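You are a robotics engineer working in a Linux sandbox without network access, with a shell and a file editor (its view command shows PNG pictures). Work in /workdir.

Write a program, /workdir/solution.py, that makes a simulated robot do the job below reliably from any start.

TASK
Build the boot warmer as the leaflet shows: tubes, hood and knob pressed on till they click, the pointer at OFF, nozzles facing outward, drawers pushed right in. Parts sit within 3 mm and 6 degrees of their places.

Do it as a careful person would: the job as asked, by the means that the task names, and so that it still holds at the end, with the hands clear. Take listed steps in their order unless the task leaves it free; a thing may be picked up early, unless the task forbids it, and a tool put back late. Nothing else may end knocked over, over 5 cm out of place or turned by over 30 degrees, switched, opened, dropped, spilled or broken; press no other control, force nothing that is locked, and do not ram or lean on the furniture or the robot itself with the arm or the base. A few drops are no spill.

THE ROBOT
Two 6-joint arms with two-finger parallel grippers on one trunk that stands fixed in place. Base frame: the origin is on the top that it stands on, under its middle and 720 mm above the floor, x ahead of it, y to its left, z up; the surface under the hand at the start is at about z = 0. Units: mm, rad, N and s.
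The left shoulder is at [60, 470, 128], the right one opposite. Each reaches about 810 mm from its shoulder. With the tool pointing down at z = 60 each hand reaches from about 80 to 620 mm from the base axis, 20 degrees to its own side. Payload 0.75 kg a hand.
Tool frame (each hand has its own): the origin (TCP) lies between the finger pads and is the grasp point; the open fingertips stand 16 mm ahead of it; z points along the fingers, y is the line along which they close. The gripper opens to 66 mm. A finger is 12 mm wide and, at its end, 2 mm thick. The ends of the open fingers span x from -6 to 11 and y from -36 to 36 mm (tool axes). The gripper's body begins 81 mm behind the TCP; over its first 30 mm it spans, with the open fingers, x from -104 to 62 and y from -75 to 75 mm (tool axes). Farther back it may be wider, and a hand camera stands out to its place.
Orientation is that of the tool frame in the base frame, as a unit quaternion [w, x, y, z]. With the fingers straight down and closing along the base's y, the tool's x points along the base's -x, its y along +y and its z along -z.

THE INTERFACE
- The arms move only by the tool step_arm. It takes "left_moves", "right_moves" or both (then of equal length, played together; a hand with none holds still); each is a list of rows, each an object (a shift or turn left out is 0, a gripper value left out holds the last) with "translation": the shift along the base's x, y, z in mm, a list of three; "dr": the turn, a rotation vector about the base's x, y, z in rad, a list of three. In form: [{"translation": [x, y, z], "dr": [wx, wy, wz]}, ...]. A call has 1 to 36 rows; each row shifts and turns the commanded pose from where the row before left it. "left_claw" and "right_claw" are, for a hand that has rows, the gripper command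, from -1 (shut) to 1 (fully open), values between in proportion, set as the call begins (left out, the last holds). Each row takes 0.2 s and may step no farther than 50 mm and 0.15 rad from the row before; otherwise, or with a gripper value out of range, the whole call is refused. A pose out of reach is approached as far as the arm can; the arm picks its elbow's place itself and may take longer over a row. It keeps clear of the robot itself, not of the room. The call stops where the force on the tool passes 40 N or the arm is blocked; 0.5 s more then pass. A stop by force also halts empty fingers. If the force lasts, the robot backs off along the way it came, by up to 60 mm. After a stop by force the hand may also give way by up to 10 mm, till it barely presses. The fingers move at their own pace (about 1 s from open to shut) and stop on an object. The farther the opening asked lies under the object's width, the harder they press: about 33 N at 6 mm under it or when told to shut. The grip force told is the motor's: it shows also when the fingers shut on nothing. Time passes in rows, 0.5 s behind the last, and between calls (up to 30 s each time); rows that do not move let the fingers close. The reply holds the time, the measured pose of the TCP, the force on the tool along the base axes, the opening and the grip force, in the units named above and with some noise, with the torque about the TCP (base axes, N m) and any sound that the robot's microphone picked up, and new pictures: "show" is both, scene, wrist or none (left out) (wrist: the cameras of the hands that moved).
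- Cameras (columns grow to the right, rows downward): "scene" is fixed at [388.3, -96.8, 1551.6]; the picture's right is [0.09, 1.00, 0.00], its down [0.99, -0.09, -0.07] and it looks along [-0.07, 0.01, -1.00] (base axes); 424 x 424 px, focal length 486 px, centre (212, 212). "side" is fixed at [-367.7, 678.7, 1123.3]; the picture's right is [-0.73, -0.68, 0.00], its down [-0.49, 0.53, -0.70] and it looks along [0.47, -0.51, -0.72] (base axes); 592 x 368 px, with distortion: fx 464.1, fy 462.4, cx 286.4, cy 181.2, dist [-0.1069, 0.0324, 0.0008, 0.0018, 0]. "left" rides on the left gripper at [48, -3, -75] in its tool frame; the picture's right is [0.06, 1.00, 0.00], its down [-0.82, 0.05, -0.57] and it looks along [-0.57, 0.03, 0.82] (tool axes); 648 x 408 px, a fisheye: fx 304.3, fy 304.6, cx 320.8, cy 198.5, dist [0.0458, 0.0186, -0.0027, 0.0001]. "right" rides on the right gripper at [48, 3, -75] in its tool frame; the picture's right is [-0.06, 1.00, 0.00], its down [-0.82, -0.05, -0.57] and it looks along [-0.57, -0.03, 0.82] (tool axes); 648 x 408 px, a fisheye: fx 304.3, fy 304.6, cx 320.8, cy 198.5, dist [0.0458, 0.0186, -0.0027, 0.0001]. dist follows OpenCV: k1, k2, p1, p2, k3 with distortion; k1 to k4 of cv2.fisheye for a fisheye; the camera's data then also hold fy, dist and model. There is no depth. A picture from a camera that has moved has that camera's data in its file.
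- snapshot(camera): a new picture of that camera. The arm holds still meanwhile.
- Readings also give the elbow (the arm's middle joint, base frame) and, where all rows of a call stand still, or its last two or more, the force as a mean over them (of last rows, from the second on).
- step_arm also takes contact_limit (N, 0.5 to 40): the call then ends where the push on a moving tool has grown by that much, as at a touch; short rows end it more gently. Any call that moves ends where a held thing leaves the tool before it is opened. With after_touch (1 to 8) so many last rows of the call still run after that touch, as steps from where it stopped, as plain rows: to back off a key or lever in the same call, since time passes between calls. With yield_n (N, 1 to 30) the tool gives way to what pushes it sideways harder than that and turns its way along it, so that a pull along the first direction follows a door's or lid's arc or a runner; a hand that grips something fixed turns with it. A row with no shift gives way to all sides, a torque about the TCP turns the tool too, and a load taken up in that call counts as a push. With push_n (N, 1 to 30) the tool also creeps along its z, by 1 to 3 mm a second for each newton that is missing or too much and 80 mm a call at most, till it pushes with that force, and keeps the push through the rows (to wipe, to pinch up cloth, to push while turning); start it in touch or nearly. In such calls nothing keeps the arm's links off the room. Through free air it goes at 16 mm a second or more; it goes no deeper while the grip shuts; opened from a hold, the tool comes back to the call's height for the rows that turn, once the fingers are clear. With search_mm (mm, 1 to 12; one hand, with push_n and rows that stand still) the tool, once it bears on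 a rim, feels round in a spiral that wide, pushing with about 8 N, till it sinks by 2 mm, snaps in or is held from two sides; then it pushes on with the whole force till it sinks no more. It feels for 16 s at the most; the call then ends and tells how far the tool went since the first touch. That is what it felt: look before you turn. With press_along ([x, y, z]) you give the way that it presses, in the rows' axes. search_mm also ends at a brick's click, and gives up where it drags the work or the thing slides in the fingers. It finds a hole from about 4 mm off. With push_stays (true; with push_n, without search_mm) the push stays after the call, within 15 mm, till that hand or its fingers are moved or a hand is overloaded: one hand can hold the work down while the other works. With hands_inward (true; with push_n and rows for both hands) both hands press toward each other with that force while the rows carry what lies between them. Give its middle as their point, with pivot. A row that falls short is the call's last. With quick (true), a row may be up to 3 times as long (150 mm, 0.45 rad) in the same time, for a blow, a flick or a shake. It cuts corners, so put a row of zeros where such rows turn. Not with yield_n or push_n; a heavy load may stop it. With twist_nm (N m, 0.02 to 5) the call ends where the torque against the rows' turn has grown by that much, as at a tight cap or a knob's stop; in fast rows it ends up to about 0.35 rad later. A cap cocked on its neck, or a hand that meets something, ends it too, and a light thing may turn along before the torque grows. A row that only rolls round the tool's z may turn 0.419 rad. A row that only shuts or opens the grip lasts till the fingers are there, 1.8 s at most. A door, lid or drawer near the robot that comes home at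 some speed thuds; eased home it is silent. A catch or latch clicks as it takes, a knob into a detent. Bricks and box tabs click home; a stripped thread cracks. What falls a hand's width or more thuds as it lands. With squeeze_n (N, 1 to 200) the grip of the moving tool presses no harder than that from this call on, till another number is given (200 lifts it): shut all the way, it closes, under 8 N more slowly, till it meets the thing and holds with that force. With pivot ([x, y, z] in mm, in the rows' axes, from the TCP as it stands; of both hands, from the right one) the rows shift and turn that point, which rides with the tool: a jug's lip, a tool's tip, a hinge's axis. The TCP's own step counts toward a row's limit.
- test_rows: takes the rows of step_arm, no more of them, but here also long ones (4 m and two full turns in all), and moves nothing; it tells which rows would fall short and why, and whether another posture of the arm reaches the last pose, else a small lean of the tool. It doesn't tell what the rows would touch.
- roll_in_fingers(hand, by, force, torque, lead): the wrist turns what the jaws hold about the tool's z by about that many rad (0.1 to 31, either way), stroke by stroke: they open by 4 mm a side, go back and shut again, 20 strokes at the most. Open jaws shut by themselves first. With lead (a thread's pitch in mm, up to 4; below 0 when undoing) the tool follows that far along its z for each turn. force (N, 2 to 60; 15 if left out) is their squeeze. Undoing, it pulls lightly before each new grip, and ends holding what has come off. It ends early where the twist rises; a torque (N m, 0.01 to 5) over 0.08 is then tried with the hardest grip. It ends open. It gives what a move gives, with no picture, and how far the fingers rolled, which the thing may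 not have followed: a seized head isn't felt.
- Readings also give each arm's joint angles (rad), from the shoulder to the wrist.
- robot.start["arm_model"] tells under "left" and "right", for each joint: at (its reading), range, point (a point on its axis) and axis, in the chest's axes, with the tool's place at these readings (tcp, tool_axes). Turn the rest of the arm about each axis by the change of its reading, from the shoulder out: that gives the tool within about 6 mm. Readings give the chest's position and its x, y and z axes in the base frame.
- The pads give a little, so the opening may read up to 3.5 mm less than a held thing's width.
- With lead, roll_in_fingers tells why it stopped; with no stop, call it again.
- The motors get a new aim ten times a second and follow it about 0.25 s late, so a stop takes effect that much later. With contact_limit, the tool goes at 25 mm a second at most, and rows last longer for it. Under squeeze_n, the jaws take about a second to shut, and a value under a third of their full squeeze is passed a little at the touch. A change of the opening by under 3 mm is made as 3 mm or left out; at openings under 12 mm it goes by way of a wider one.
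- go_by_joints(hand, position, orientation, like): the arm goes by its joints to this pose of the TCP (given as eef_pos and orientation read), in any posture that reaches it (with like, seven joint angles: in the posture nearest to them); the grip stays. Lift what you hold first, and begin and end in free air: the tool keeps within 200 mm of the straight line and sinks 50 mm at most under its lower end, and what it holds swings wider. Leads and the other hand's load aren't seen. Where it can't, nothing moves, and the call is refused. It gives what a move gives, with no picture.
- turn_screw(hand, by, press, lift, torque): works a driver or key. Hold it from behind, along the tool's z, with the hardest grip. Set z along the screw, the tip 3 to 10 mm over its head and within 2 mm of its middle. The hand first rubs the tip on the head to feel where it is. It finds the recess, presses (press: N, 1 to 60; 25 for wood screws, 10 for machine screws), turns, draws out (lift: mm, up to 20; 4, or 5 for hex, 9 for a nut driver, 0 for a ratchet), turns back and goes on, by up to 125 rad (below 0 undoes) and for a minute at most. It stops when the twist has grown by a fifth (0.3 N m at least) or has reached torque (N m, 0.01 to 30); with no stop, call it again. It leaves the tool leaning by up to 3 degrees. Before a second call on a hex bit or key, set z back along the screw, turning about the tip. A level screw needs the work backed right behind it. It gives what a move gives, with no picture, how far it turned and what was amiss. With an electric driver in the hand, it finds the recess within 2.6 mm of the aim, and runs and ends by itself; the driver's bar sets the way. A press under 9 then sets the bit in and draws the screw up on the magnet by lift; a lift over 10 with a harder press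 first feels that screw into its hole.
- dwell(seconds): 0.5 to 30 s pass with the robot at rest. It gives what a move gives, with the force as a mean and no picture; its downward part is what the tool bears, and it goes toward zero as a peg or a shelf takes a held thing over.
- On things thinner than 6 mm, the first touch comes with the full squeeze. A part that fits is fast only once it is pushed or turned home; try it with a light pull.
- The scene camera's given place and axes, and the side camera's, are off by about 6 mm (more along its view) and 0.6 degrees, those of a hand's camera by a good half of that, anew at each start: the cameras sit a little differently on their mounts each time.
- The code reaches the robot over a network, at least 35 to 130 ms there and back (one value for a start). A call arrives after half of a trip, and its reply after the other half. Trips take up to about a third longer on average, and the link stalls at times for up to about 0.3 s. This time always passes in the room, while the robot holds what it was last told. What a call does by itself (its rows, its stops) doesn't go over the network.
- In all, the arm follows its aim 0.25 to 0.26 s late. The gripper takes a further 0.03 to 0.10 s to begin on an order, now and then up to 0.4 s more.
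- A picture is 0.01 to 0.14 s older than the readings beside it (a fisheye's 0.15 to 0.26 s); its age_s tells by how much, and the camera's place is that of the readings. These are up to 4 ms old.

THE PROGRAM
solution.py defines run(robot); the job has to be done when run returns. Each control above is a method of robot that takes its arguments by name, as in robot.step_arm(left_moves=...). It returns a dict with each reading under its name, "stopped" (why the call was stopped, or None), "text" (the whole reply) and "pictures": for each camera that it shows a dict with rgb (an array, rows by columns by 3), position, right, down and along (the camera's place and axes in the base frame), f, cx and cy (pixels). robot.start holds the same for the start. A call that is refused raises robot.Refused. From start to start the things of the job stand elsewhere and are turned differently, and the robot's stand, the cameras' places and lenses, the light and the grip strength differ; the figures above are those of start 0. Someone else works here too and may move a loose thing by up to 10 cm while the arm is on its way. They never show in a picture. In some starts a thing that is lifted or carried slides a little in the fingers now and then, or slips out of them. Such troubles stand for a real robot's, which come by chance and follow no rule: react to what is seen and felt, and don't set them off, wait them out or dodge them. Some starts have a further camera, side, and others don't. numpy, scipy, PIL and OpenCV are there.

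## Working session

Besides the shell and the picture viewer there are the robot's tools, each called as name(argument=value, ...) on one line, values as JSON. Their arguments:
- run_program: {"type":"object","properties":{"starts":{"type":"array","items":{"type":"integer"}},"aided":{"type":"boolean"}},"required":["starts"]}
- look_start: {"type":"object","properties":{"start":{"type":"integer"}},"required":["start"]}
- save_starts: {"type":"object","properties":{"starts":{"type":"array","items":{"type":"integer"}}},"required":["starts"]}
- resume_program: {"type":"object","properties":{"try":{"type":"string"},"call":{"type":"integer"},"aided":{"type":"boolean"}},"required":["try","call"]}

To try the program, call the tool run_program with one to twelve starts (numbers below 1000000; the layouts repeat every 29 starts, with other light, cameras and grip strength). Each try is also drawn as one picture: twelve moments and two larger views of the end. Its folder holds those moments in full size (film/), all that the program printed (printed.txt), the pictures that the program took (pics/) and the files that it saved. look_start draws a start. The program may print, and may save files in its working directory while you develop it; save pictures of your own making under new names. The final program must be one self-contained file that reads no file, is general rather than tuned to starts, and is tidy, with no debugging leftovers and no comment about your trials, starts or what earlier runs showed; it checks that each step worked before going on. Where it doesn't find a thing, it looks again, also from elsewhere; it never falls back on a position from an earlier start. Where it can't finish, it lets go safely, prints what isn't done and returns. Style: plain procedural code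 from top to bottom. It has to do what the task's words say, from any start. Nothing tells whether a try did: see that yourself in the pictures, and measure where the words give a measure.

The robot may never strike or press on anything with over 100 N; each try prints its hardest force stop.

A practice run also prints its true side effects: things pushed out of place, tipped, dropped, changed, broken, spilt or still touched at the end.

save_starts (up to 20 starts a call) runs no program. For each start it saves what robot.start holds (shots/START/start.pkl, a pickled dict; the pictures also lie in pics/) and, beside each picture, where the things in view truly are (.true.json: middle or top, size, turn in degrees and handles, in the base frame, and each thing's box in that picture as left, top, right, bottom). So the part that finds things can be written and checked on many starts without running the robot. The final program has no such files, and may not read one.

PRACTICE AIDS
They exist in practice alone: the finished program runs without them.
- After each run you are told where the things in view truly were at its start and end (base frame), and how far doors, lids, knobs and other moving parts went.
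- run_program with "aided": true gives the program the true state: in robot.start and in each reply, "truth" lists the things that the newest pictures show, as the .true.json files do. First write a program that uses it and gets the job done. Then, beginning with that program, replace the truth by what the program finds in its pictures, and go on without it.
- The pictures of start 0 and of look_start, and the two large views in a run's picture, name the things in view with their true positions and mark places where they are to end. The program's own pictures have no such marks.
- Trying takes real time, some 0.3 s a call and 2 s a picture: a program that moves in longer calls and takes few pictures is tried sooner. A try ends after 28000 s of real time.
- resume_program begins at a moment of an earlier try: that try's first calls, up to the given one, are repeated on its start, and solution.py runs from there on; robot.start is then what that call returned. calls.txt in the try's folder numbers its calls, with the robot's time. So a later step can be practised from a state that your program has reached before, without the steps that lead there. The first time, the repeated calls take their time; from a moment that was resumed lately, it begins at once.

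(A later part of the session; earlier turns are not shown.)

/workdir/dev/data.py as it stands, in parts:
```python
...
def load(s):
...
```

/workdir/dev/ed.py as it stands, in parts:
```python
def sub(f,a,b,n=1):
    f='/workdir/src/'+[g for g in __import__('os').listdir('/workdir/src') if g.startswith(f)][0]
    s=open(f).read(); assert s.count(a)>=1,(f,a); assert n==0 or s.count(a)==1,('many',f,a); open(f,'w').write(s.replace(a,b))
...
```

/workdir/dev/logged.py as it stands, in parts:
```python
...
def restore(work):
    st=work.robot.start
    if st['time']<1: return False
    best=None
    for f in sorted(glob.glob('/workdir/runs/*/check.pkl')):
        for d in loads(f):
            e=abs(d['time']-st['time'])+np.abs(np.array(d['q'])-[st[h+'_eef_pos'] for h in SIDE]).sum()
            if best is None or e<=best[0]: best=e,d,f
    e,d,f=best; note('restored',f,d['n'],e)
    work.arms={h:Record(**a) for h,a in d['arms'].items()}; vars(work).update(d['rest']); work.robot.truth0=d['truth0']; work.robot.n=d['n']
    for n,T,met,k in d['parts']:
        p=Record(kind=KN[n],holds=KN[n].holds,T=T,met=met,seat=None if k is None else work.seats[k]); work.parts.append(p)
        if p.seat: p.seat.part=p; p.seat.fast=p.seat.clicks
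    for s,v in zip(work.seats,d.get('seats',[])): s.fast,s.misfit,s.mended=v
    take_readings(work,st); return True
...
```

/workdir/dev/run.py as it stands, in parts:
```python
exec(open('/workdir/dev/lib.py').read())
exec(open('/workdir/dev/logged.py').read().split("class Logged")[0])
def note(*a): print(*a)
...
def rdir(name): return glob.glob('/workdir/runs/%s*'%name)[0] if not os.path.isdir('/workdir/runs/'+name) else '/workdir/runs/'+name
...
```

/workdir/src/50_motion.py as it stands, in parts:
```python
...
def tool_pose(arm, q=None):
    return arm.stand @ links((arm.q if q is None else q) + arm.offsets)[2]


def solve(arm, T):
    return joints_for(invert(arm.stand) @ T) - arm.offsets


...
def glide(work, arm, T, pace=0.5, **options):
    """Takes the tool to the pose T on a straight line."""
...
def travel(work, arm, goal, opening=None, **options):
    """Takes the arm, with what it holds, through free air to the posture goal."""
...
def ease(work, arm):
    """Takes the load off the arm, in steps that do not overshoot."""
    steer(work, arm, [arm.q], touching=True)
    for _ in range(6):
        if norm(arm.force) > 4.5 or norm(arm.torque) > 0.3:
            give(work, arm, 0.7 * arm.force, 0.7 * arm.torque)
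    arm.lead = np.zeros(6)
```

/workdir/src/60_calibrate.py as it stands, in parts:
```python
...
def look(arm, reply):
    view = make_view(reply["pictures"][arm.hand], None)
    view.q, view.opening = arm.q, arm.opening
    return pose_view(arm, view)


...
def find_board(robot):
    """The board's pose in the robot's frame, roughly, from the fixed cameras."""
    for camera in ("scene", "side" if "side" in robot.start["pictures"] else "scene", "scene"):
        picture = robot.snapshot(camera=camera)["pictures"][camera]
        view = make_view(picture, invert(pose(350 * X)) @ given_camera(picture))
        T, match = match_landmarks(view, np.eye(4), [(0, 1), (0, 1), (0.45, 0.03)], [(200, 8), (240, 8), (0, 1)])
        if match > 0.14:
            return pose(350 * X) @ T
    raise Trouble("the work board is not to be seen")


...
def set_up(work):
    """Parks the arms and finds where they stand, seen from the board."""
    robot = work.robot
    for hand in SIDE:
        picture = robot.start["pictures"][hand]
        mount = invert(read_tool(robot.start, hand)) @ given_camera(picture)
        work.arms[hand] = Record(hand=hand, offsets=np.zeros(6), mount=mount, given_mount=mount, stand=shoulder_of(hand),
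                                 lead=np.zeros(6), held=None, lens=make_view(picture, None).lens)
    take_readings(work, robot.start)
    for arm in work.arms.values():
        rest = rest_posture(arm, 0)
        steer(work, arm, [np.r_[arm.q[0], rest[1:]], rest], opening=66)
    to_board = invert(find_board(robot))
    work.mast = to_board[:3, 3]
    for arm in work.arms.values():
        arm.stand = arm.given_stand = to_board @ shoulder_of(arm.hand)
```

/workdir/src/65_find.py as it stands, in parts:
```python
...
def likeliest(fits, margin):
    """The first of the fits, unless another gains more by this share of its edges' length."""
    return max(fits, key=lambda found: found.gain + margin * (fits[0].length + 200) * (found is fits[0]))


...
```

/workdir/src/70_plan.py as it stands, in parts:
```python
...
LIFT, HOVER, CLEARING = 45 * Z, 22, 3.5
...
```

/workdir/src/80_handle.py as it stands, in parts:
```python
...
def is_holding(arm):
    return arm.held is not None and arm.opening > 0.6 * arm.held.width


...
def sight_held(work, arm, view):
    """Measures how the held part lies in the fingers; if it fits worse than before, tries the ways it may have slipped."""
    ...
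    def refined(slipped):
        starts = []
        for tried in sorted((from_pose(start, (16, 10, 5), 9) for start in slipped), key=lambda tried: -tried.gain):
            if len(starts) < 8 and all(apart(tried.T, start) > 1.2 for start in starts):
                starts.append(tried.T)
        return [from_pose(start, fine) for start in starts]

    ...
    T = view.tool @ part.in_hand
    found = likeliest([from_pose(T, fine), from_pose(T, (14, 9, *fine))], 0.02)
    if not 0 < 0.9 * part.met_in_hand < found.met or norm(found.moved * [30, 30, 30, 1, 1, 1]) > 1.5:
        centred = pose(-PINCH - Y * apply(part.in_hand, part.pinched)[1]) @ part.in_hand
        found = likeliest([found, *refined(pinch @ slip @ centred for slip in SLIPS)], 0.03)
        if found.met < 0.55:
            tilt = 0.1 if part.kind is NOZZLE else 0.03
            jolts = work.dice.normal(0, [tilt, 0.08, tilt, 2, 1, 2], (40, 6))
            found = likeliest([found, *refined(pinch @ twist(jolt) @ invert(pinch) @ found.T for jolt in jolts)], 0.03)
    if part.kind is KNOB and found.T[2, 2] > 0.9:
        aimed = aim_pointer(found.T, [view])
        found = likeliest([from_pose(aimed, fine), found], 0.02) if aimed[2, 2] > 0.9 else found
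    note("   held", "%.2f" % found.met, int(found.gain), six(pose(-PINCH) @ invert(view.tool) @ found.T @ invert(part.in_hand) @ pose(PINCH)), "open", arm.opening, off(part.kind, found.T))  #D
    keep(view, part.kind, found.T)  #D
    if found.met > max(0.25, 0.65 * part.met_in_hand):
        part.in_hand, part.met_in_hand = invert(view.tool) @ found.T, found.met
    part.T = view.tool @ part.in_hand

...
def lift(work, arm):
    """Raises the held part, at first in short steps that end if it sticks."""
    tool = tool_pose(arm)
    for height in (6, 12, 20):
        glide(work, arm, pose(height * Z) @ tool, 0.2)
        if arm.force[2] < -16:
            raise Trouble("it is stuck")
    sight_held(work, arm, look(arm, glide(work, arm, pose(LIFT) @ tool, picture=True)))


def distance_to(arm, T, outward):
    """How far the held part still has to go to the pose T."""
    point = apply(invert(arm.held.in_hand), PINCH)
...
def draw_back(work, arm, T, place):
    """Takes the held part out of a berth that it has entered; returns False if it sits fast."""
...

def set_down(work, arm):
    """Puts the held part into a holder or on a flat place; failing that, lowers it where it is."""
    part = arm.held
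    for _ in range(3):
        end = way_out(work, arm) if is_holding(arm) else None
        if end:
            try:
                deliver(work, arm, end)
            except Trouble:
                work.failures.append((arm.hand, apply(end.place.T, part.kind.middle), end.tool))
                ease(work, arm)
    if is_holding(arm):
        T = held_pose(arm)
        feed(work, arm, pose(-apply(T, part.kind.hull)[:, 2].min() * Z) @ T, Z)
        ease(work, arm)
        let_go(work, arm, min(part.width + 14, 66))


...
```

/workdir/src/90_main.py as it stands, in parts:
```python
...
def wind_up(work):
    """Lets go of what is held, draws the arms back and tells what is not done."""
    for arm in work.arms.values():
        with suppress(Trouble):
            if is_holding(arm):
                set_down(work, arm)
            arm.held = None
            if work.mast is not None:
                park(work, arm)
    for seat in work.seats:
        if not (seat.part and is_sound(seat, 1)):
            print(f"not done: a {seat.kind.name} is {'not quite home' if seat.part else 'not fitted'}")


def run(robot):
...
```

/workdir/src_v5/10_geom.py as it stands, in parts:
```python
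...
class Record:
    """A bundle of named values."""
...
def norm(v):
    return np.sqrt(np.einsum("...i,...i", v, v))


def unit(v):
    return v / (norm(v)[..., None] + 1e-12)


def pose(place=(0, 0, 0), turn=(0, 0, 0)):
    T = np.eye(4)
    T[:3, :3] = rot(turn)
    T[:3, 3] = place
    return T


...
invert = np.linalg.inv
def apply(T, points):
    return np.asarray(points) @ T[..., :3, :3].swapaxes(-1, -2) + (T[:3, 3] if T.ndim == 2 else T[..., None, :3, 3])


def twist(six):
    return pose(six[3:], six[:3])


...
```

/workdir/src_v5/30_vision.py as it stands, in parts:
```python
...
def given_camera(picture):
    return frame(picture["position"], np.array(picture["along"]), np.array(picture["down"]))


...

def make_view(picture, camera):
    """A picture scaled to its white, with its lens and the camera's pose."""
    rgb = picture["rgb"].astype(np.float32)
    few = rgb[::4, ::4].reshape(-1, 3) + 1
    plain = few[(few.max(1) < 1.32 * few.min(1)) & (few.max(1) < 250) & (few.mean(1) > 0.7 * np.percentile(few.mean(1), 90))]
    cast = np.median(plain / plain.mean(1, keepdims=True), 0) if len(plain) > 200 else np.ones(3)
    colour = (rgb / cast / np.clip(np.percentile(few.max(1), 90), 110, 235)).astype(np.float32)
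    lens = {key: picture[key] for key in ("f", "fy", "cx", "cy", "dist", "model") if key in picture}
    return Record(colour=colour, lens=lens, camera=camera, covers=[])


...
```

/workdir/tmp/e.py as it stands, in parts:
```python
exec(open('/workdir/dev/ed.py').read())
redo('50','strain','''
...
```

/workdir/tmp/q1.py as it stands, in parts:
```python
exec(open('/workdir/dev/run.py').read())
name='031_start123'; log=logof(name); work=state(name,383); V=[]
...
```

View /workdir/tmp/a.png

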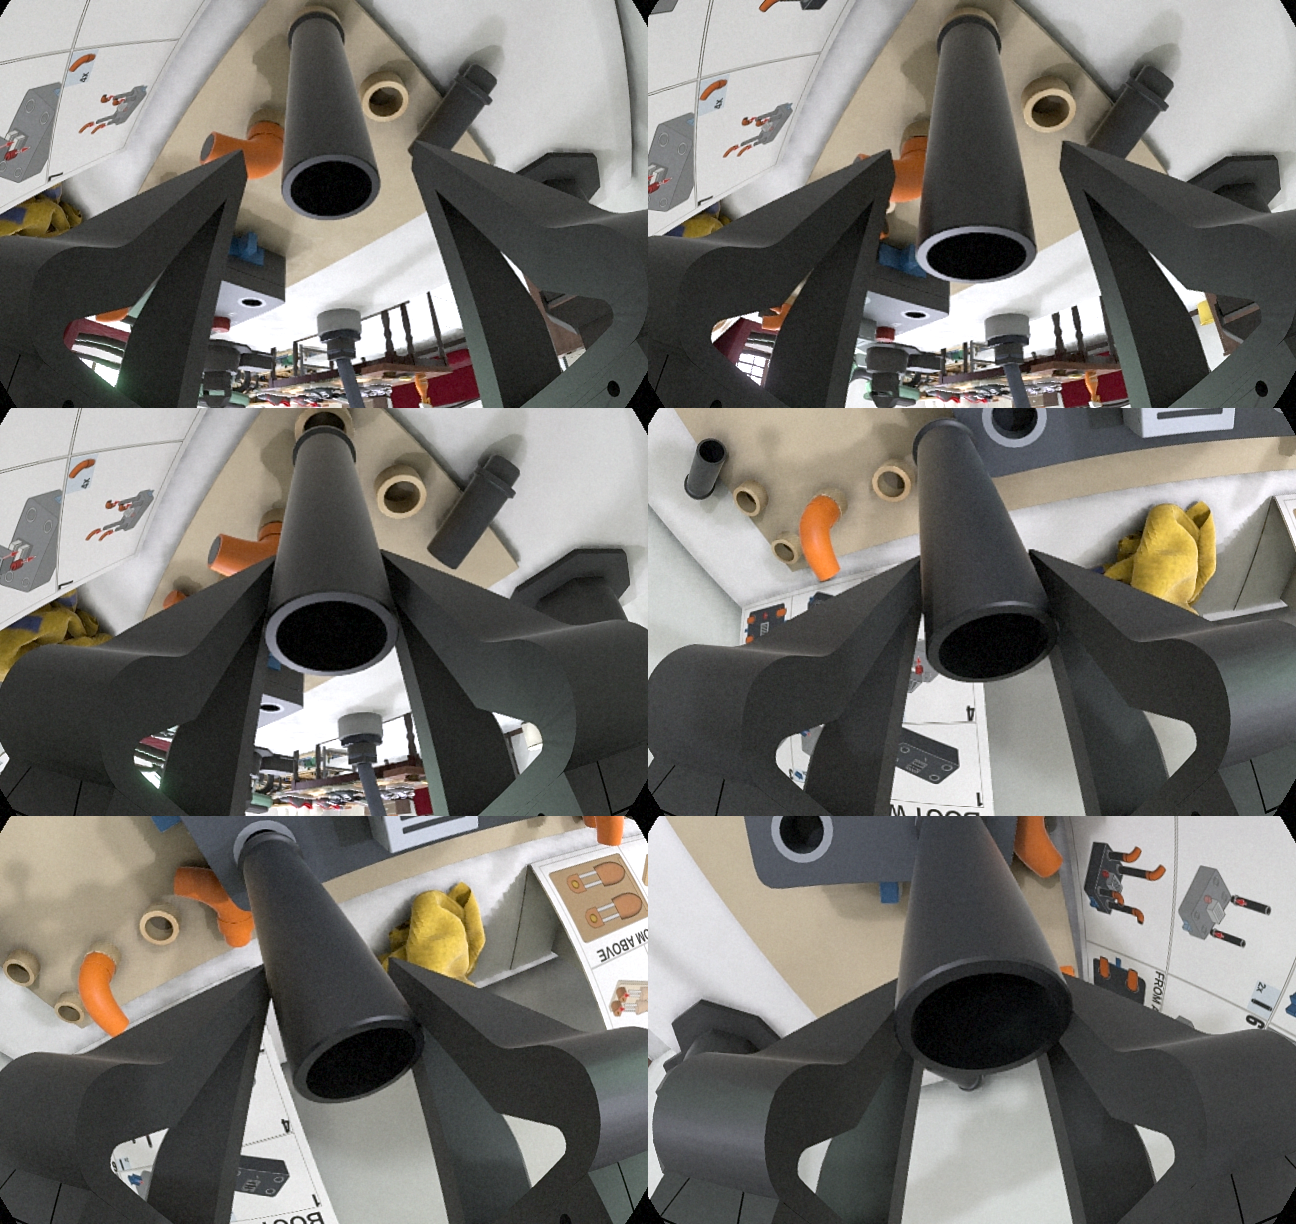

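```bash
cd /workdir; cat > tmp/s1.py <<'E'
import glob,re,numpy as np,collections
np.set_printoptions(precision=2,suppress=True,linewidth=200)
R=[]
for d in sorted(glob.glob('runs/0[23]*_start*')):
    if d[5:8]<'023': continue
    try: L=open(d+'/out.txt').read().split('\n')
    except: continue
    for l in L:
        m=re.match(r'== #(\d+) t=\d+ (.*?) (left|right) cost',l)
        if m: n,kind,k=int(m[1]),m[2],0; to=l.split(' to ')[1].split()[0]
        m=re.match(r'   held ([\d.]+) (-?\d+) \[(.*?)\] open ([\d.]+) ?(?:err\[(.*?)\])?',l)
        if m:
            six=np.array(m[3].split(),float); err=np.array(m[5].split(),float) if m[5] else None
            R.append((d[5:],n,kind,k,float(m[1]),six,err,to)); k+=1
print(len(R))
for kind in sorted({r[2] for r in R}):
    g=[r[4] for r in R if r[2]==kind and r[6] is not None and np.linalg.norm(r[6])<5]
    print(kind,len(g),np.percentile(g,[0,1,5,25,50]))
for r in R:
    if np.linalg.norm(r[5][3:])>7 or np.linalg.norm(r[5][:3])>14 or (r[6] is not None and np.linalg.norm(r[6])>7) or r[4]<0.4: print(*r)
E
python3 tmp/s1.py; cat src/40_things.py
```

```text
3593
cartridge 521 [0.43 0.59 0.7  0.83 0.9 ]
drawer 514 [0.24 0.46 0.57 0.64 0.69]
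hood 250 [0.69 0.74 0.84 0.87 0.88]
knob 229 [0.26 0.44 0.52 0.65 0.71]
long tube 451 [0.33 0.37 0.43 0.54 0.59]
nozzle 1202 [0.16 0.25 0.42 0.55 0.62]
short tube 415 [0.38 0.42 0.46 0.52 0.58]
023_start39 414 long tube 4 0.79 [-0.2 -1.8  0.3 -0.1  0.  -0. ] [-2.7  1.8 -7.2] seat
023_start39 414 long tube 5 0.8 [-0.2 -0.8  0.2  0.1 -0.  -0.1] [-2.7  2.  -7.6] seat
023_start39 414 long tube 6 0.82 [-0.1  2.   0.2  0.1 -0.  -0. ] [-3.2  2.1 -7.4] seat
023_start39 414 long tube 7 0.68 [  0.5 -12.   -0.1  -7.2   0.2  -5.9] [1.  2.5 0.1] seat
023_start39 602 short tube 1 0.54 [ 1.2 14.3  1.  -5.7 -0.2  1.2] [-0.3 -0.5  0.1] seat
023_start42 666 nozzle 1 0.36 [-0.4  0.1 -0.5  0.1  0.1 -0. ] [ 0.3 -0.9 -0.1] seat
023_start42 666 nozzle 2 0.39 [-0.9  0.2 -1.4 -0.1  0.2  0.1] [ 0.2 -1.  -0.5] seat
023_start46 526 nozzle 1 0.27 [-0.   0.4 -0.1  0.2 -0.1 -0.3] [ 1.  -1.9 -0.7] holder
023_start46 526 nozzle 2 0.27 [-0.1  0.3 -0.2  0.2 -0.  -0.2] [ 1.  -1.3 -0.9] holder
023_start52 448 nozzle 0 0.75 [ -2.7  -0.4 -20.3   4.8  -1.9  -0.6] [0.8 0.8 0.7] seat
023_start56 580 nozzle 2 0.38 [ 0.1  0.2  0.2 -0.  -0.   0.1] [-0.1 -0.9 -0.8] seat
023_start56 716 nozzle 1 0.36 [-0.2 -0.2 -0.4  0.   0.  -0. ] [-0.8  0.6  0.9] seat
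023_start56 716 nozzle 2 0.36 [ 0.   0.  -0.1 -0.  -0.   0. ] [-1.1  0.7  0.9] seat
024_start60 580 nozzle 1 0.24 [ 0.2 -1.   0.2 -0.1  0.   0. ] [-0.9 -0.8 -0.2] seat
024_start60 580 nozzle 2 0.25 [ 0.2 -0.9  0.3 -0.1 -0.  -0. ] [-1.3 -0.1 -0.1] seat
024_start62 622 nozzle 1 0.35 [ 0.8  0.9 -0.4 -0.1  0.2  0.2] [-1.1 -1.7 -0.8] holder
024_start62 622 nozzle 2 0.34 [ 0.6  0.7 -0.2 -0.2  0.5  0.3] [-0.7 -1.6 -0. ] holder
024_start63 604 nozzle 1 0.18 [-0.  -0.5 -0.1  0.2  0.4 -0.2] [-0.5 -2.5 -0.6] holder
024_start63 604 nozzle 2 0.16 [-0.  -0.2  0.1  0.1  0.1 -0. ] [-0.1 -1.6 -1. ] holder
024_start64 473 nozzle 1 0.37 [ 0.5  0.2 -0.6  0.   0.1  0.2] [-0.7 -1.   0.6] seat
024_start64 473 nozzle 2 0.22 [ 0.   0.3  0.1  0.  -0.1 -0.1] [-0.4 -1.2  0.2] seat
024_start64 643 nozzle 1 0.18 [ 0.  -0.3 -0.7 -0.2 -0.6  0.1] [ 0.2 -1.  -0.2] seat
024_start64 643 nozzle 2 0.16 [-0.2 -0.2 -0.1 -0.1 -0.1  0.1] [-0.2 -1.   0.3] seat
024_start65 586 nozzle 1 0.34 [ 0.5 -1.6 -1.1  0.4 -0.1  0.1] [ 0.3 -1.7  0.3] holder
024_start65 586 nozzle 2 0.36 [ 0.2 -1.9 -1.   0.6 -0.1 -0. ] [ 0.5 -0.9  0.8] holder
024_start68 593 nozzle 0 0.76 [ 18.5 -15.7  -4.7   3.4   0.4   7.1] [ 0.3  0.1 -0.2] seat
024_start68 626 nozzle 0 0.45 [13.5  2.3 -5.4 -4.4  0.5  0.9] [-1.   2.3  1.6] seat
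024_start68 626 nozzle 1 0.62 [ 3.6  1.3 -3.1 -0.4  0.5  1.4] [ 0.5  2.8 32.7] seat
025_start70 646 nozzle 0 0.7 [  1.8 -17.3   0.5  -1.1   0.7  -0.4] [-0.4  0.6  0.9] seat
025_start71 599 nozzle 0 0.36 [-2.5 -1.8 -0.8 -1.1 -0.9  0.5] [1.5 0.8 1.6] seat
025_start71 717 nozzle 1 0.34 [ 0.3 -0.3  0.6  0.2 -0.2  0.1] [ 0.1 -0.2  0.2] seat
025_start71 717 nozzle 2 0.34 [ 0.3 -0.3  0.4  0.2 -0.2  0.1] [-0.2 -0.7  0.5] seat
025_start73 370 long tube 1 0.35 [ 0.1  0.1  0.3 -0.7 -0.1  0.1] [ 0.8 -0.9 -0.1] seat
025_start73 370 long tube 2 0.34 [ 0.1  0.1  0.4 -0.7 -0.1  0.1] [-0.  -0.9  0.5] seat
025_start74 682 nozzle 0 0.32 [-2.1  1.6 -2.2  1.5  0.9  0.6] [-0.7 -0.8 -1. ] seat
025_start75 472 nozzle 0 0.66 [ -2.6  -1.2 -10.7  -4.4  -0.5  12.8] [ 0.  -0.7  0. ] seat
025_start80 402 short tube 2 0.38 [-0.1  0.5 -0.1  0.3  0.1  0.1] [-0.8 -0.8  0.5] seat
027_start100 590 nozzle 1 0.26 [-0.3  0.  -0.3 -0.1 -0.2  0.1] [ 0.6 -1.3 -1.1] seat
027_start100 590 nozzle 2 0.25 [-0.  -0.3 -0.1 -0.2 -0.2  0.2] [ 0.8 -1.3 -0.8] seat
027_start100 652 nozzle 1 0.29 [-0.2  0.1 -0.1 -0.  -0.   0. ] [ 0.  -1.7 -0.6] seat
027_start100 652 nozzle 2 0.29 [-0.1 -0.1 -0.2 -0.1 -0.   0.2] [ 0.5 -1.6 -1.1] seat
027_start102 410 long tube 1 0.35 [ 0.  -0.4  0.3 -0.9 -0.3  0.4] [-0.2 -1.   0.2] seat
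027_start102 410 long tube 2 0.39 [ 0.1 -0.   0.3 -0.7 -0.2 -0.1] [ 0.3 -0.6 -0.2] seat
027_start103 471 nozzle 1 0.39 [-1.   1.8 -0.  -0.4 -0.3 -0.1] [-0.2 -0.3  0.8] seat
027_start103 601 nozzle 0 0.36 [-0.1 -0.  -0.2  0.9  0.2 -0.4] [-0.3  0.3  0.4] seat
027_start86 607 nozzle 1 0.28 [-0.5 -0.  -0.  -0.  -0.1 -0. ] [-0.1 -0.4 -0.7] seat
027_start86 607 nozzle 2 0.29 [-0.6  0.1 -0.2 -0.  -0.1 -0. ] [-0.4 -0.4 -1. ] seat
027_start92 129 drawer 2 0.34 [-0.1  1.2  0.1 -3.1 -0.1 -0.1] [-0.1 -3.5  0.8] seat
027_start92 625 nozzle 2 0.38 [-0.4 -0.  -0.3  0.  -0.   0. ] [-0.  -0.6 -0.2] holder
027_start94 645 nozzle 1 0.38 [ 0.  -0.8 -0.8  0.1 -0.   0.1] [ 0.5 -0.9  0.6] holder
027_start94 645 nozzle 2 0.36 [ 0.1 -0.7 -0.6  0.1 -0.1  0.2] [ 0.6 -0.6  0.3] holder
027_start99 317 knob 1 0.26 [-0.2  0.   0.4 -0.   0.1 -0.2] [ 0.5 -0.8  0.6] flat
027_start99 317 knob 2 0.3 [-0.2  0.1  0.3  0.1  0.1 -0.3] [ 0.7 -1.6  1. ] flat
027_start99 437 nozzle 0 0.36 [-0.2  0.4  0.6 -0.1 -0.1  1.6] [ 0.2 -0.7  2.9] holder
027_start99 437 nozzle 1 0.36 [-0.3 -0.3 -0.9  0.1  0.5 -0.3] [-1.9  2.   0.7] holder
027_start99 437 nozzle 2 0.34 [-0.3 -0.2 -0.2  0.  -0.   0.1] [-1.4  2.3  0.9] holder
027_start99 655 nozzle 1 0.36 [-0.1  3.  -0.3 -0.   0.5  2.2] [-0.7  1.4 -1.7] seat
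028_start107 445 short tube 2 0.39 [-0.   0.3  0.   0.1  0.   0.2] [-0.1 -0.  -0.5] seat
028_start109 198 cartridge 1 0.91 [ 1.1  3.5 -0.2  1.1  0.1  7.4] [0.1 0.4 0.1] seat
028_start111 289 knob 1 0.61 [ -4.3 -15.5  -2.4   0.5  -0.3   1.6] [ 0.  -1.8 -3.9] flat
028_start112 636 nozzle 1 0.65 [-2.2 -0.9 15.3 -4.2  2.2 -0.1] [-1.1 -0.4  0.6] seat
028_start115 584 nozzle 0 0.24 [ 0.4  0.4  0.2  0.1 -0.3 -0.2] [ 0.6 -0.2  0.4] seat
028_start115 645 nozzle 1 0.25 [ 0.2 -0.2 -0.  -0.1 -0.1  0.1] [ 0.1 -0.4 -0.6] seat
028_start115 645 nozzle 2 0.24 [ 0.1 -0.2 -0.1 -0.1 -0.1  0.1] [-0.1 -0.9 -0.2] seat
031_start106 327 long tube 0 0.37 [-0.1  0.3  0.   1.   0.2  0. ] [ 0.6 -0.8  0.9] seat
031_start118 362 long tube 2 0.33 [-0. -0.  0.  0. -0. -0.] [0.7 1.9 2.1] seat
031_start118 530 nozzle 1 0.24 [ 0.3 -0.   0.1  0.1  0.1  0.5] [-0.6 -0.7  0.8] seat
031_start118 530 nozzle 2 0.23 [ 0.3 -0.5  0.2 -0.1 -0.   0.3] [-0.4 -0.8  0.3] seat
031_start120 362 short tube 0 0.39 [ 0.2 -0.9 -0.2 -0.1 -0.8 -0.2] [ 0.1 -1.3  0.4] seat
031_start120 496 nozzle 2 0.39 [ 0.8  0.6 -0.2 -0.1  0.3  0.2] [-0.5 -0.8 -0.8] holder
031_start121 70 drawer 0 0.24 [-0.1  0.3 -0.  -0.2  0.5 -0. ] [ 1.  -0.5  0.7] seat
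031_start121 70 drawer 2 0.27 [-0.3 -0.4 -0.   0.  -0.  -0.2] [ 0.6  1.7 -0.6] seat
031_start123 383 long tube 0 0.3 [-0.3 -1.7  0.2 -0.5  0.7 -0.8] [ 2.7 -3.2 30.1] seat
031_start123 383 long tube 1 0.37 [ 7.  -0.1 -3.   0.   1.  -9.3] [ 1.6  8.8 36.3] seat
031_start123 383 long tube 2 0.38 [  0.8 -12.3  -1.2   5.9  -3.  -10. ] [-7.5  3.6 39.7] seat
031_start125 439 long tube 1 0.39 [ 0.1 -0.3  0.  -0.9  0.1  1. ] [ 0.5 -0.7 -0.1] seat
031_start125 439 long tube 2 0.38 [-0.1  0.3 -0.2  0.2 -0.1 -0.7] [ 0.3 -1.4 -0.1] seat
031_start125 439 long tube 3 0.37 [-0.1  0.6 -0.4  1.2  0.  -0.6] [ 0.5 -0.9  0.1] seat


# ---------------------------------------------------------------- the things

BOARD_TOP, BASE_TOP, WELL_TOP, HOLDER_TOP, SPIGOT = 9.0, 79.0, 83.0, 27.0, 16.0
SOCKETS = grid([43, -43], [95, -95])
SLOTS = [3.0, 41.0]
SPINDLE = np.array([-46.0, 0])
NOZZLE_HOLDERS = grid([78], [215, 295, -215, -295])
TUBE_HOLDERS = grid([105, 30], [385, -385])
SPINS = about(2, np.arange(24) * 15 * DEG)


def board_skins():
    skins = [block([-145, -420, 0], [145, 420, BOARD_TOP], "wood")]
    for places, outer, inner in ((NOZZLE_HOLDERS, 18.1, 13.15), (TUBE_HOLDERS, 18.8, 13.9)):
        profile = [(outer, BOARD_TOP), (outer, HOLDER_TOP), (inner, HOLDER_TOP), (inner, BOARD_TOP + 0.5)]
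        skins += [lathe(profile, "wood", at, 16) for at in places]
    return skins


def base_skins():
    return [loft([rectangle(80, 130, z, corner=15) for z in (BOARD_TOP, BASE_TOP - 0.4)], "dark"),
            lathe([(3, BASE_TOP), (3, 89)], "dark", SPINDLE, 8), block([-14, -25.5, BASE_TOP], [58, 25.5, WELL_TOP], "dark"),
            *[patch([circle(radius, BASE_TOP, at) for radius in (19.5, 14)], ["dark", "ring", "black"]) for at in SOCKETS]]


def tube_shape(length):
    profile = [(11.55, -SPIGOT), (13.15, -13.5), (13.15, 0), (18.8, 0), (18.8, 5), (15.5, 5), (15.5, length),
               (13.05, length), (13.05, length - 30)]
    return shape(lathe(profile, ["dark"] * 8 + ["black"] * 2))


def bend(t):
    """The pose and the radii of a section through a nozzle's bend, from t = 0 at the collar to t = 1 at the outlet."""
    knots = np.array([[0, 0, 13.4], [0, 0, 35.05], [20.4, 0, 43.5], [45.35, 0, 48.05]])
    radii = np.array([[15.77, 15.77, 0], [14.51, 13.85, 0], [14.84, 14.41, 0], [11.54, 11.95, 0]])
    blend = np.array([(1 - t) ** 3, 3 * t * (1 - t) ** 2, 3 * t * t * (1 - t), t ** 3])
    heading = np.array([(1 - t) ** 2, 2 * t * (1 - t), t * t]) @ np.diff(knots, axis=0)
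    return frame(blend @ knots, heading, Y), blend @ radii


def nozzle_shape():
    """A spigot and a collar along z, and a bend that opens toward x."""
    rings = [circle(*step) for step in [(10.8, -15.85), (12.65, -13), (12.65, 0), (16.35, 0), (16.35, 13.4)]]
    rings += [apply(T, circle(1, 0) * radii) for T, radii in map(bend, np.linspace(0, 1, 11))]
    rings.append(0.85 * rings[-1] + 0.15 * apply(bend(1)[0], 3 * Z))
    return shape(loft(rings, ["orange"] * len(rings) + ["black"]))


def drawer_shape():
    """A tray with its front plate and handle toward x."""
    tray = [rectangle(34.7 - wall, 28.7 - wall, z, (-13.35, 0)) for wall, z in [(0, 0.75), (0, 17.8), (3.2, 17.8), (3.2, 4.3)]]
    return shape(loft(tray, "blue"), block([21.35, -32.6, 0.1], [25.05, 32.6, 25.2], "blue"),
                 block([24.6, -6.65, 1.45], [48.7, 6.65, 24.9], "blue"))


def hood_shape():
    shell = [rectangle(28.6 - wall, 38.9 - wall, z) for wall, z in [(2.5, 28), (2.5, 0), (0, 0), (0, 31.1)]]
    vents = [patch([rectangle(19.8, 1.97, 31.15, (0, 7.87 * (k - 3.5)))], ["grey", "black"]) for k in range(8)]
    return shape(loft(shell, "grey"), *vents)


def knob_shape():
    """A fluted grip; the pointer lies along x."""
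    flutes = circle(1, 0, n=32) * np.tile([[14.42], [14.8]], (16, 1))
    return shape(loft([flutes, flutes + 14 * Z, 0.91 * flutes + 18 * Z], "red"),
                 patch([rectangle(6.72, 1.42, 18.2, (6.72, 0))], ["red", "white"]))


def cartridge_shape():
    faces = [frame([0, 10.05 * side, 23.75], side * Y, Z) for side in (1, -1)]
    return shape(loft([rectangle(21, 8, 0), rectangle(23, 10, 2), rectangle(23, 10, 44)], "white"),
                 *[patch([rectangle(18.5, 14.3, 0)], ["white", "black"], face) for face in faces])


def grips(point, across, width, leans, cost=0.0, turns=SPINS[:1], depth=9, firm=True):
    """Tool poses that pinch a point of a part depth behind the fingertips, from above it or leaning by so many degrees.

    A grip that is not firm will do to move the part, but not to fit it.
    """
    found = []
    for turn in turns:
        for lean in leans:
            for side in (1, -1):
                T = turn @ frame(point, rot(across * lean * DEG) @ -Z, side * across) @ pose([-3, 0, depth - 15])
                found.append(Record(T=T, width=width, firm=firm, cost=cost + (angle(T[:3, 2], -Z) / (90 * DEG)) ** 2))
    return found


def blindness(model, few, hold):
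    """The cost of a grip in which the hand's camera cannot well tell where the part's foot is."""
    view = Record(colour=np.zeros((408, 648)), lens=HAND_LENS, camera=HAND_CAMERA, covers=finger_covers(np.eye(4), hold.width))
    T, eye = invert(hold.T), HAND_CAMERA[:3, 3]
    line = outline(model, T, view, 8)
    rims = line.outer != line.inner
    points, pixels = apply(T, line.points[rims]), line.pixels[rims]
    planes = unit(np.cross(rays(HAND_LENS, pixels), rays(HAND_LENS, pixels + line.tangent[rims]))) @ HAND_CAMERA[:3, :3].T
    slopes, far = np.hstack([np.cross(points - PINCH, planes), planes]), norm(points - eye)
    weights = 0.27 * np.minimum(far / 80, 1) / (0.09 + (far / HAND_LENS["f"]) ** 2)
    doubt = invert(slopes.T * weights @ slopes + np.diag(1 / np.square([0.08, 0.1, 0.08, 3, 1, 3])))
    lever = np.hstack([np.cross(np.eye(3), T[:3, 3] - PINCH).T, np.eye(3)])
    x, _, z = T[:3, 3] - eye
    return (1.2 * ramp(np.sqrt(np.trace(lever @ doubt @ lever.T)), 0.8, 2.2) + 2 * ramp(np.arctan2(x, z), -0.12, 0.05)
            + 4 * ramp(norm(apply(T, few) - eye).min(), 50, 25))


def is_clear(skin, grip, width):
    """Whether the hand, a little open in this grip, keeps off the points of a part's skin."""
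    return all(skin.query(apply(grip, group), distance_upper_bound=room)[0].min() > room
               for group, room in ((hand_points(width + 5.5), 1.6), (BODY_POINTS, 12)))


def hold_table(holds):
    return Record(grips=np.array([hold.T for hold in holds]), widths=np.array([hold.width for hold in holds]),
                  firm=np.array([hold.firm for hold in holds]), costs=np.array([hold.cost for hold in holds]), rows=holds)


def make_kind(name, model, paint, alike, stands, lies, holds, slips=()):
    """Describes a kind of part.

    alike lists the turns that leave it the same, and slips the moves that leave it nearly so. stands are the directions
    that point up when it is put down safely, lies those that can point up otherwise, and holds the ways to grip it.
    """
    (points, faces), few = scatter(model, 3), scatter(model, 7)[0]
    corners, skin = model.quads.reshape(-1, 3), cKDTree(scatter(model, 1.5)[0])
    holds = [hold for hold in holds if is_clear(skin, hold.T, hold.width)]
    for hold in holds:
        blind = blindness(model, few, hold)
        hold.cost, hold.firm = hold.cost + blind, hold.firm and blind < 2.8
    return Record(name=name, model=model, paint=paint, alike=alike, slips=slips, stands=unit(np.array(stands)),
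                  rests=unit(np.array([*stands, *lies])), points=points, normals=model.normals[faces], few=few, skin=skin,
                  hull=corners[ConvexHull(corners).vertices], middle=(corners.min(0) + corners.max(0)) / 2, holds=hold_table(holds))


def tube_kind(name, length):
    holds = [hold for z in np.arange(length - 12, 25, -13)
             for hold in grips(z * Z, Y, 31, [0, 15, 30, 45, 55, 65, 75, 90], z / 200)]
    holds += [hold for z in np.arange(length - 15, 25, -20) for hold in grips(z * Z, Y, 31, [65, 78, 90], z / 200 + 0.8, depth=4.5)]
    return make_kind(name, tube_shape(length), "dark", SPINS, [X + 3.3 / length * Z], [Z], holds)


def nozzle_grips():
    holds = grips(np.array([2.0, 0, 24]), Y, 29.5, [-30, -15, 0, 15, 30])
    for depth, extra in ((9, 0), (4.5, 0.8)):
        holds += grips(10.5 * Z, Y, 32.7, [30, 45, 60, 75, 90, 105], 0.3 + extra, SPINS, depth)
        for t, cost in ((0.2, 0.2), (0.45, 0.4), (0.7, 2.0)):
            T, radii = bend(t)
            holds += grips(np.zeros(3), Y, radii.sum(), [30, 45, 60, 75, 90, 110, 130], cost + extra, T @ SPINS[::2], depth)
    return holds


def hood_grips():
    """Across the hood's width and, for a hood that lies on its long side, across its height at a wall."""
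    holds = [hold for y, cost in ((0, 0), (14, 0.5), (-14, 0.5), (29, 2.5), (-29, 2.5))
             for hold in grips(np.array([0, y, 20.0]), X, 57.2, EVERY_WAY, cost, firm=cost < 1)]
    for y, leans in ((0, [0]), (36, [-38, -45, -52]), (-36, [38, 45, 52])):
        holds += grips(np.array([-15.5, y, 26.5]), X, 31.1, leans, 1, [about(1, np.pi / 2)], 7, False)
    return holds


def drawer_grips():
    """By the handle or, only to move it, across the tray."""
    holds = grips(np.array([38.0, 0, 14]), Y, 13.3, EVERY_WAY)
    for x in (-34, -14, 4):
        holds += grips(np.array([x, 0, 12.0]), Y, 57.4, [*range(-45, 46, 15), -142, -128, 128, 142, 180], 2.5, depth=7, firm=False)
    return holds


def knob_grips():
    """From above or, only to move it, from the side or from below."""
    return (grips(12.5 * Z, Y, 29.5, [0, 15, 30], 0, SPINS) + grips(12.5 * Z, Y, 29.5, [0, 15, 30, 38, 45], 0.3, SPINS, 6)
            + grips(9 * Z, Y, 29.5, [52, 90, 128, 142, 170], 1, SPINS[::2], 5, False))


def cartridge_grips():
    """At its top either way or, for one that lies flat, across its width."""
    holds = grips(36 * Z, Y, 20, EVERY_WAY) + grips(36 * Z, X, 46, EVERY_WAY, 0.3)
    for z in (37, 23, 10):
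        for side in (1, -1):
            holds += grips([0, -4 * side, z], X, 46, side * np.r_[15:121:15, 38, 52], 0.4 + (37 - z) / 30)
    return holds


def seat(kind, place, yaw, out, price=0.0):
    """A part's place on the base, which it leaves by the shift out; of two seats, the one with the lower price comes first."""
    return Record(kind=kind, T=pose(place, yaw * DEG * Z), out=out, price=price, clicks=kind in (HOOD, KNOB, *TUBES),
                  part=None, fast=False, misfit=0, mended=0)


def leaflet_steps():
    """The seats that each step of the leaflet fills."""
    return [[seat(DRAWER, [0, 108.65 * side, 17.2], 90 * side, 69.5 * side * Y) for side in (1, -1)],
            [seat(CARTRIDGE, [x, 0, 59], 90, 24 * Z) for x in SLOTS],
            [seat(HOOD, [22, 0, BASE_TOP], 90, 24 * Z)],
            [seat(KNOB, [*SPINDLE, 79.5], 90, 10 * Z)],
            [seat(LONG_TUBE, [*at, BASE_TOP], 0, SPIGOT * Z) for at in SOCKETS[:2]],
            [seat(SHORT_TUBE, [*at, BASE_TOP], 0, SPIGOT * Z) for at in SOCKETS[2:]],
            [seat(NOZZLE, [x, y, BASE_TOP + (140.7 if x > 0 else 80.7)], 90 * np.sign(y), SPIGOT * Z, 0.4 * (x > 0)) for x, y in SOCKETS]]


BOARD, BASE, FIXTURE = shape(*board_skins()), shape(*base_skins()), shape(*board_skins(), *base_skins())
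FIXTURE_POINTS = scatter(FIXTURE, 12)[0]
EVERY_WAY = np.r_[np.arange(-165, 181, 15), np.outer([1, -1], [38, 52, 128, 142]).ravel()]
LONG_TUBE, SHORT_TUBE = TUBES = tube_kind("long tube", 140), tube_kind("short tube", 80)
NOZZLE = make_kind("nozzle", nozzle_shape(), "orange", SPINS[:1],
                   [[x, y * side, z] for x, y, z in ((-0.1, 1, 0), (0.6, 0.68, -0.41)) for side in (1, -1)], [Z, 0.5 * Z - 0.87 * X],
                   nozzle_grips(), [pose(48 * X, turn * Y) @ pose(-48 * X) for turn in (0.15, -0.15)])
DRAWER = make_kind("drawer", drawer_shape(), "blue", SPINS[:1], [Z], [-Z, X], drawer_grips())
HOOD = make_kind("hood", hood_shape(), "grey", SPINS[::12], [Z, Y], [-Z, X], hood_grips(), [pose(7.87 * Y), pose(-7.87 * Y)])
KNOB = make_kind("knob", knob_shape(), "red", SPINS[:1], [Z], [-Z, X], knob_grips())
CARTRIDGE = make_kind("cartridge", cartridge_shape(), "white", SPINS[::12], [Z, Y], [X, -Z], cartridge_grips(),
                      [pose(z * Z, np.pi * Y) for z in (44, 47.5)])
KINDS = [(NOZZLE, 4), (DRAWER, 2), (KNOB, 1), (LONG_TUBE, 2), (SHORT_TUBE, 2), (HOOD, 1), (CARTRIDGE, 2)]
```

```bash
cd /workdir; export OMP_NUM_THREADS=1 OPENBLAS_NUM_THREADS=1; cp -r src src_v6; cat dev/ed.py; grep -n "def unit" -A3 src/10_geom.py; grep -n "make_view" src/*.py; python3 - <<'E'
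exec(open('/workdir/dev/ed.py').read())
sub('30','''def make_view(picture, camera):
    """A picture scaled to its white, with its lens and the camera's pose."""
    rgb = picture["rgb"].astype(np.float32)
    few = rgb[::4, ::4].reshape(-1, 3) + 1
    plain = few[(few.max(1) < 1.32 * few.min(1)) & (few.max(1) < 250) & (few.mean(1) > 0.7 * np.percentile(few.mean(1), 90))]
    cast = np.median(plain / plain.mean(1, keepdims=True), 0) if len(plain) > 200 else np.ones(3)
    colour = (rgb / cast / np.clip(np.percentile(few.max(1), 90), 110, 235)).astype(np.float32)
''','''def colour_cast(colours):
    """The tint of a picture's pale surfaces; they are known by having about the tint of the dark fingers."""
    light = colours.mean(1)
    tints, dark = colours / light[:, None], np.abs(light - np.percentile(light, 20)) < 8
    rough = np.median(tints[dark], 0) ** 0.8
    plain = (np.ptp(np.log(tints / rough), axis=1) < 0.18) & (colours.max(1) < 250) & (light > 0.7 * np.percentile(light, 90))
    return np.median(tints[plain], 0) if plain.sum() > 200 else rough


def make_view(picture, camera, casts):
    """A picture scaled to its white, with its lens and the camera's pose; casts gathers the colour casts of that camera."""
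    rgb = picture["rgb"].astype(np.float32)
    few = rgb[::4, ::4].reshape(-1, 3) + 1
    casts.append(colour_cast(few))
    colour = (rgb / np.median(casts[:25], 0) / np.clip(np.percentile(few.max(1), 90), 110, 235)).astype(np.float32)
''')
sub('60','make_view(reply["pictures"][arm.hand], None)','make_view(reply["pictures"][arm.hand], None, arm.casts)')
sub('60','given_camera(picture))\n        T, match','given_camera(picture), [])\n        T, match')
sub('60','lead=np.zeros(6), held=None, lens=make_view(picture, None).lens)','lead=np.zeros(6), held=None, casts=casts, lens=make_view(picture, None, casts).lens)')
sub('60','picture = robot.start["pictures"][hand]\n','picture, casts = robot.start["pictures"][hand], []\n')
sub('80','''            found = likeliest([found, *refined(pinch @ twist(jolt) @ invert(pinch) @ found.T for jolt in jolts)], 0.03)
''','''            down = view.tool[:3, :3] @ unit(view.tool[2, :3] * [-1, 0, -1])
            found = likeliest([found, *refined(pinch @ twist(jolt) @ invert(pinch) @ found.T for jolt in jolts),
                               *refined(pose(slide * down) @ T for slide in range(15, 56, 5))], 0.03)
''')
sub('80','''    """Raises the held part, at first in short steps that end if it sticks."""
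    tool = tool_pose(arm)
''','''    """Raises the held part, at first in short steps that end if it sticks, and higher by as much as it slides in the fingers."""
    tool, part = tool_pose(arm), arm.held
    gripped = apply(part.in_hand, part.kind.hull)
''')
sub('80','''    sight_held(work, arm, look(arm, glide(work, arm, pose(LIFT) @ tool, picture=True)))
''','''    sight_held(work, arm, look(arm, glide(work, arm, pose(LIFT) @ tool, picture=True)))
    slide = apply(tool, gripped)[:, 2].min() - apply(tool @ part.in_hand, part.kind.hull)[:, 2].min()
    if slide > 10:
        glide(work, arm, pose(LIFT + slide * Z) @ tool)
''')
sub('80','''def set_down(work, arm):''','''def withdraw(work, arm, end):
    """Takes the held part out of the berth where it has failed, raises it and looks how it now lies in the fingers."""
    if is_holding(arm) and norm((tool_pose(arm) - end.tool)[:3, 3]) < 90:
        with suppress(Trouble):
            if draw_back(work, arm, end.place.T @ end.turn, end.place):
                sight_held(work, arm, look(arm, travel(work, arm, solve(arm, pose(LIFT) @ tool_pose(arm)), picture=True)))


def set_down(work, arm):''')
sub('80','''end.tool))
                ease(work, arm)
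''','''end.tool))
                ease(work, arm)
                withdraw(work, arm, end)
''')
sub('80','''> 15:
        set_down(work, arm)
''','''> 15:
        withdraw(work, arm, end)
        set_down(work, arm)
''')
E
python3 - <<'E'
s=open('/workdir/dev/run.py').read()
s=s.replace("    work.B=","""    for h,a in work.arms.items():
        if 'casts' not in vars(a): a.casts=[colour_cast(cv2.imread(f)[::4,::4,::-1].astype(np.float32).reshape(-1,3)+1) for f in (sorted(glob.glob(rdir(name)+'/pics/*_%s.png'%h))*25)[:25]]
    work.B=""")
open('/workdir/dev/run.py','w').write(s)
s=open('/workdir/dev/logged.py').read()
s=s.replace("work.arms={h:Record(**a) for h,a in d['arms'].items()}; vars","work.arms={h:Record(**{'casts':[],**a}) for h,a in d['arms'].items()}; vars")
open('/workdir/dev/logged.py','w').write(s)
E
sh dev/build.sh
cat > tmp/wb3.py <<'E'
exec(open('/workdir/dev/run.py').read())
W=pickle.load(open('tmp/wb.pkl','rb')); D=[]
for (s,h),(d,c,n,g,b) in W.items():
    F=sorted(glob.glob(d+'/pics/*_%s.png'%h))[:25]
    C=np.array([colour_cast(cv2.imread(f)[::4,::4,::-1].astype(np.float32).reshape(-1,3)+1) for f in F])
    L=lambda c:np.log(c[...,0]/c[...,2])
    old=L(np.median(c,0)); D.append((s,h,old,L(np.median(C,0)),max(abs(L(np.median(C[:k],0))-L(np.median(C,0))) for k in range(2,len(C))),L(C[0])))
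D.sort(key=lambda r:-abs(r[2]-r[3]))
for r in D[:8]: print(r[:2],np.array(r[2:]))
D.sort(key=lambda r:-r[4])
print()
for r in D[:5]: print(r[:2],np.array(r[2:]))
E
python3 tmp/wb3.py
```

```text
def sub(f,a,b,n=1):
    f='/workdir/src/'+[g for g in __import__('os').listdir('/workdir/src') if g.startswith(f)][0]
    s=open(f).read(); assert s.count(a)>=1,(f,a); assert n==0 or s.count(a)==1,('many',f,a); open(f,'w').write(s.replace(a,b))
def redo(f,name,new):
    f='/workdir/src/'+[g for g in __import__('os').listdir('/workdir/src') if g.startswith(f)][0]
    s=open(f).read(); i=s.index('\ndef '+name+'(')+1; j=s.find('\n\n\n',i); j=len(s)-1 if j<0 else j
    open(f,'w').write(s[:i]+new.strip('\n')+s[j:] if new.strip() else s[:i].rstrip('\n')+s[j:])
43:def unit(v):
44-    return v / (norm(v)[..., None] + 1e-12)
45-
46-
src/30_vision.py:51:def make_view(picture, camera):
src/60_calibrate.py:20:    view = make_view(reply["pictures"][arm.hand], None)
src/60_calibrate.py:100:        view = make_view(picture, invert(pose(350 * X)) @ given_camera(picture))
src/60_calibrate.py:173:                                 lead=np.zeros(6), held=None, lens=make_view(picture, None).lens)
('121', 'left') [0.  0.4 0.  0.4]
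('59', 'left') [0.2 0.3 0.  0.3]
('101', 'left') [0.3 0.3 0.  0.3]
('67', 'left') [0.3 0.3 0.  0.3]
('88', 'right') [0.3 0.3 0.  0.3]
('64', 'right') [0.1 0.1 0.  0.1]
('67', 'right') [0.3 0.3 0.  0.3]
('100', 'left') [0.3 0.3 0.  0.3]

('69', 'left') [0.1 0.1 0.  0.1]
('93', 'left') [0.2 0.2 0.  0.2]
('120', 'left') [0.1 0.1 0.  0.2]
('122', 'left') [0.1 0.1 0.  0.2]
('94', 'left') [0.1 0.1 0.  0.1]
```

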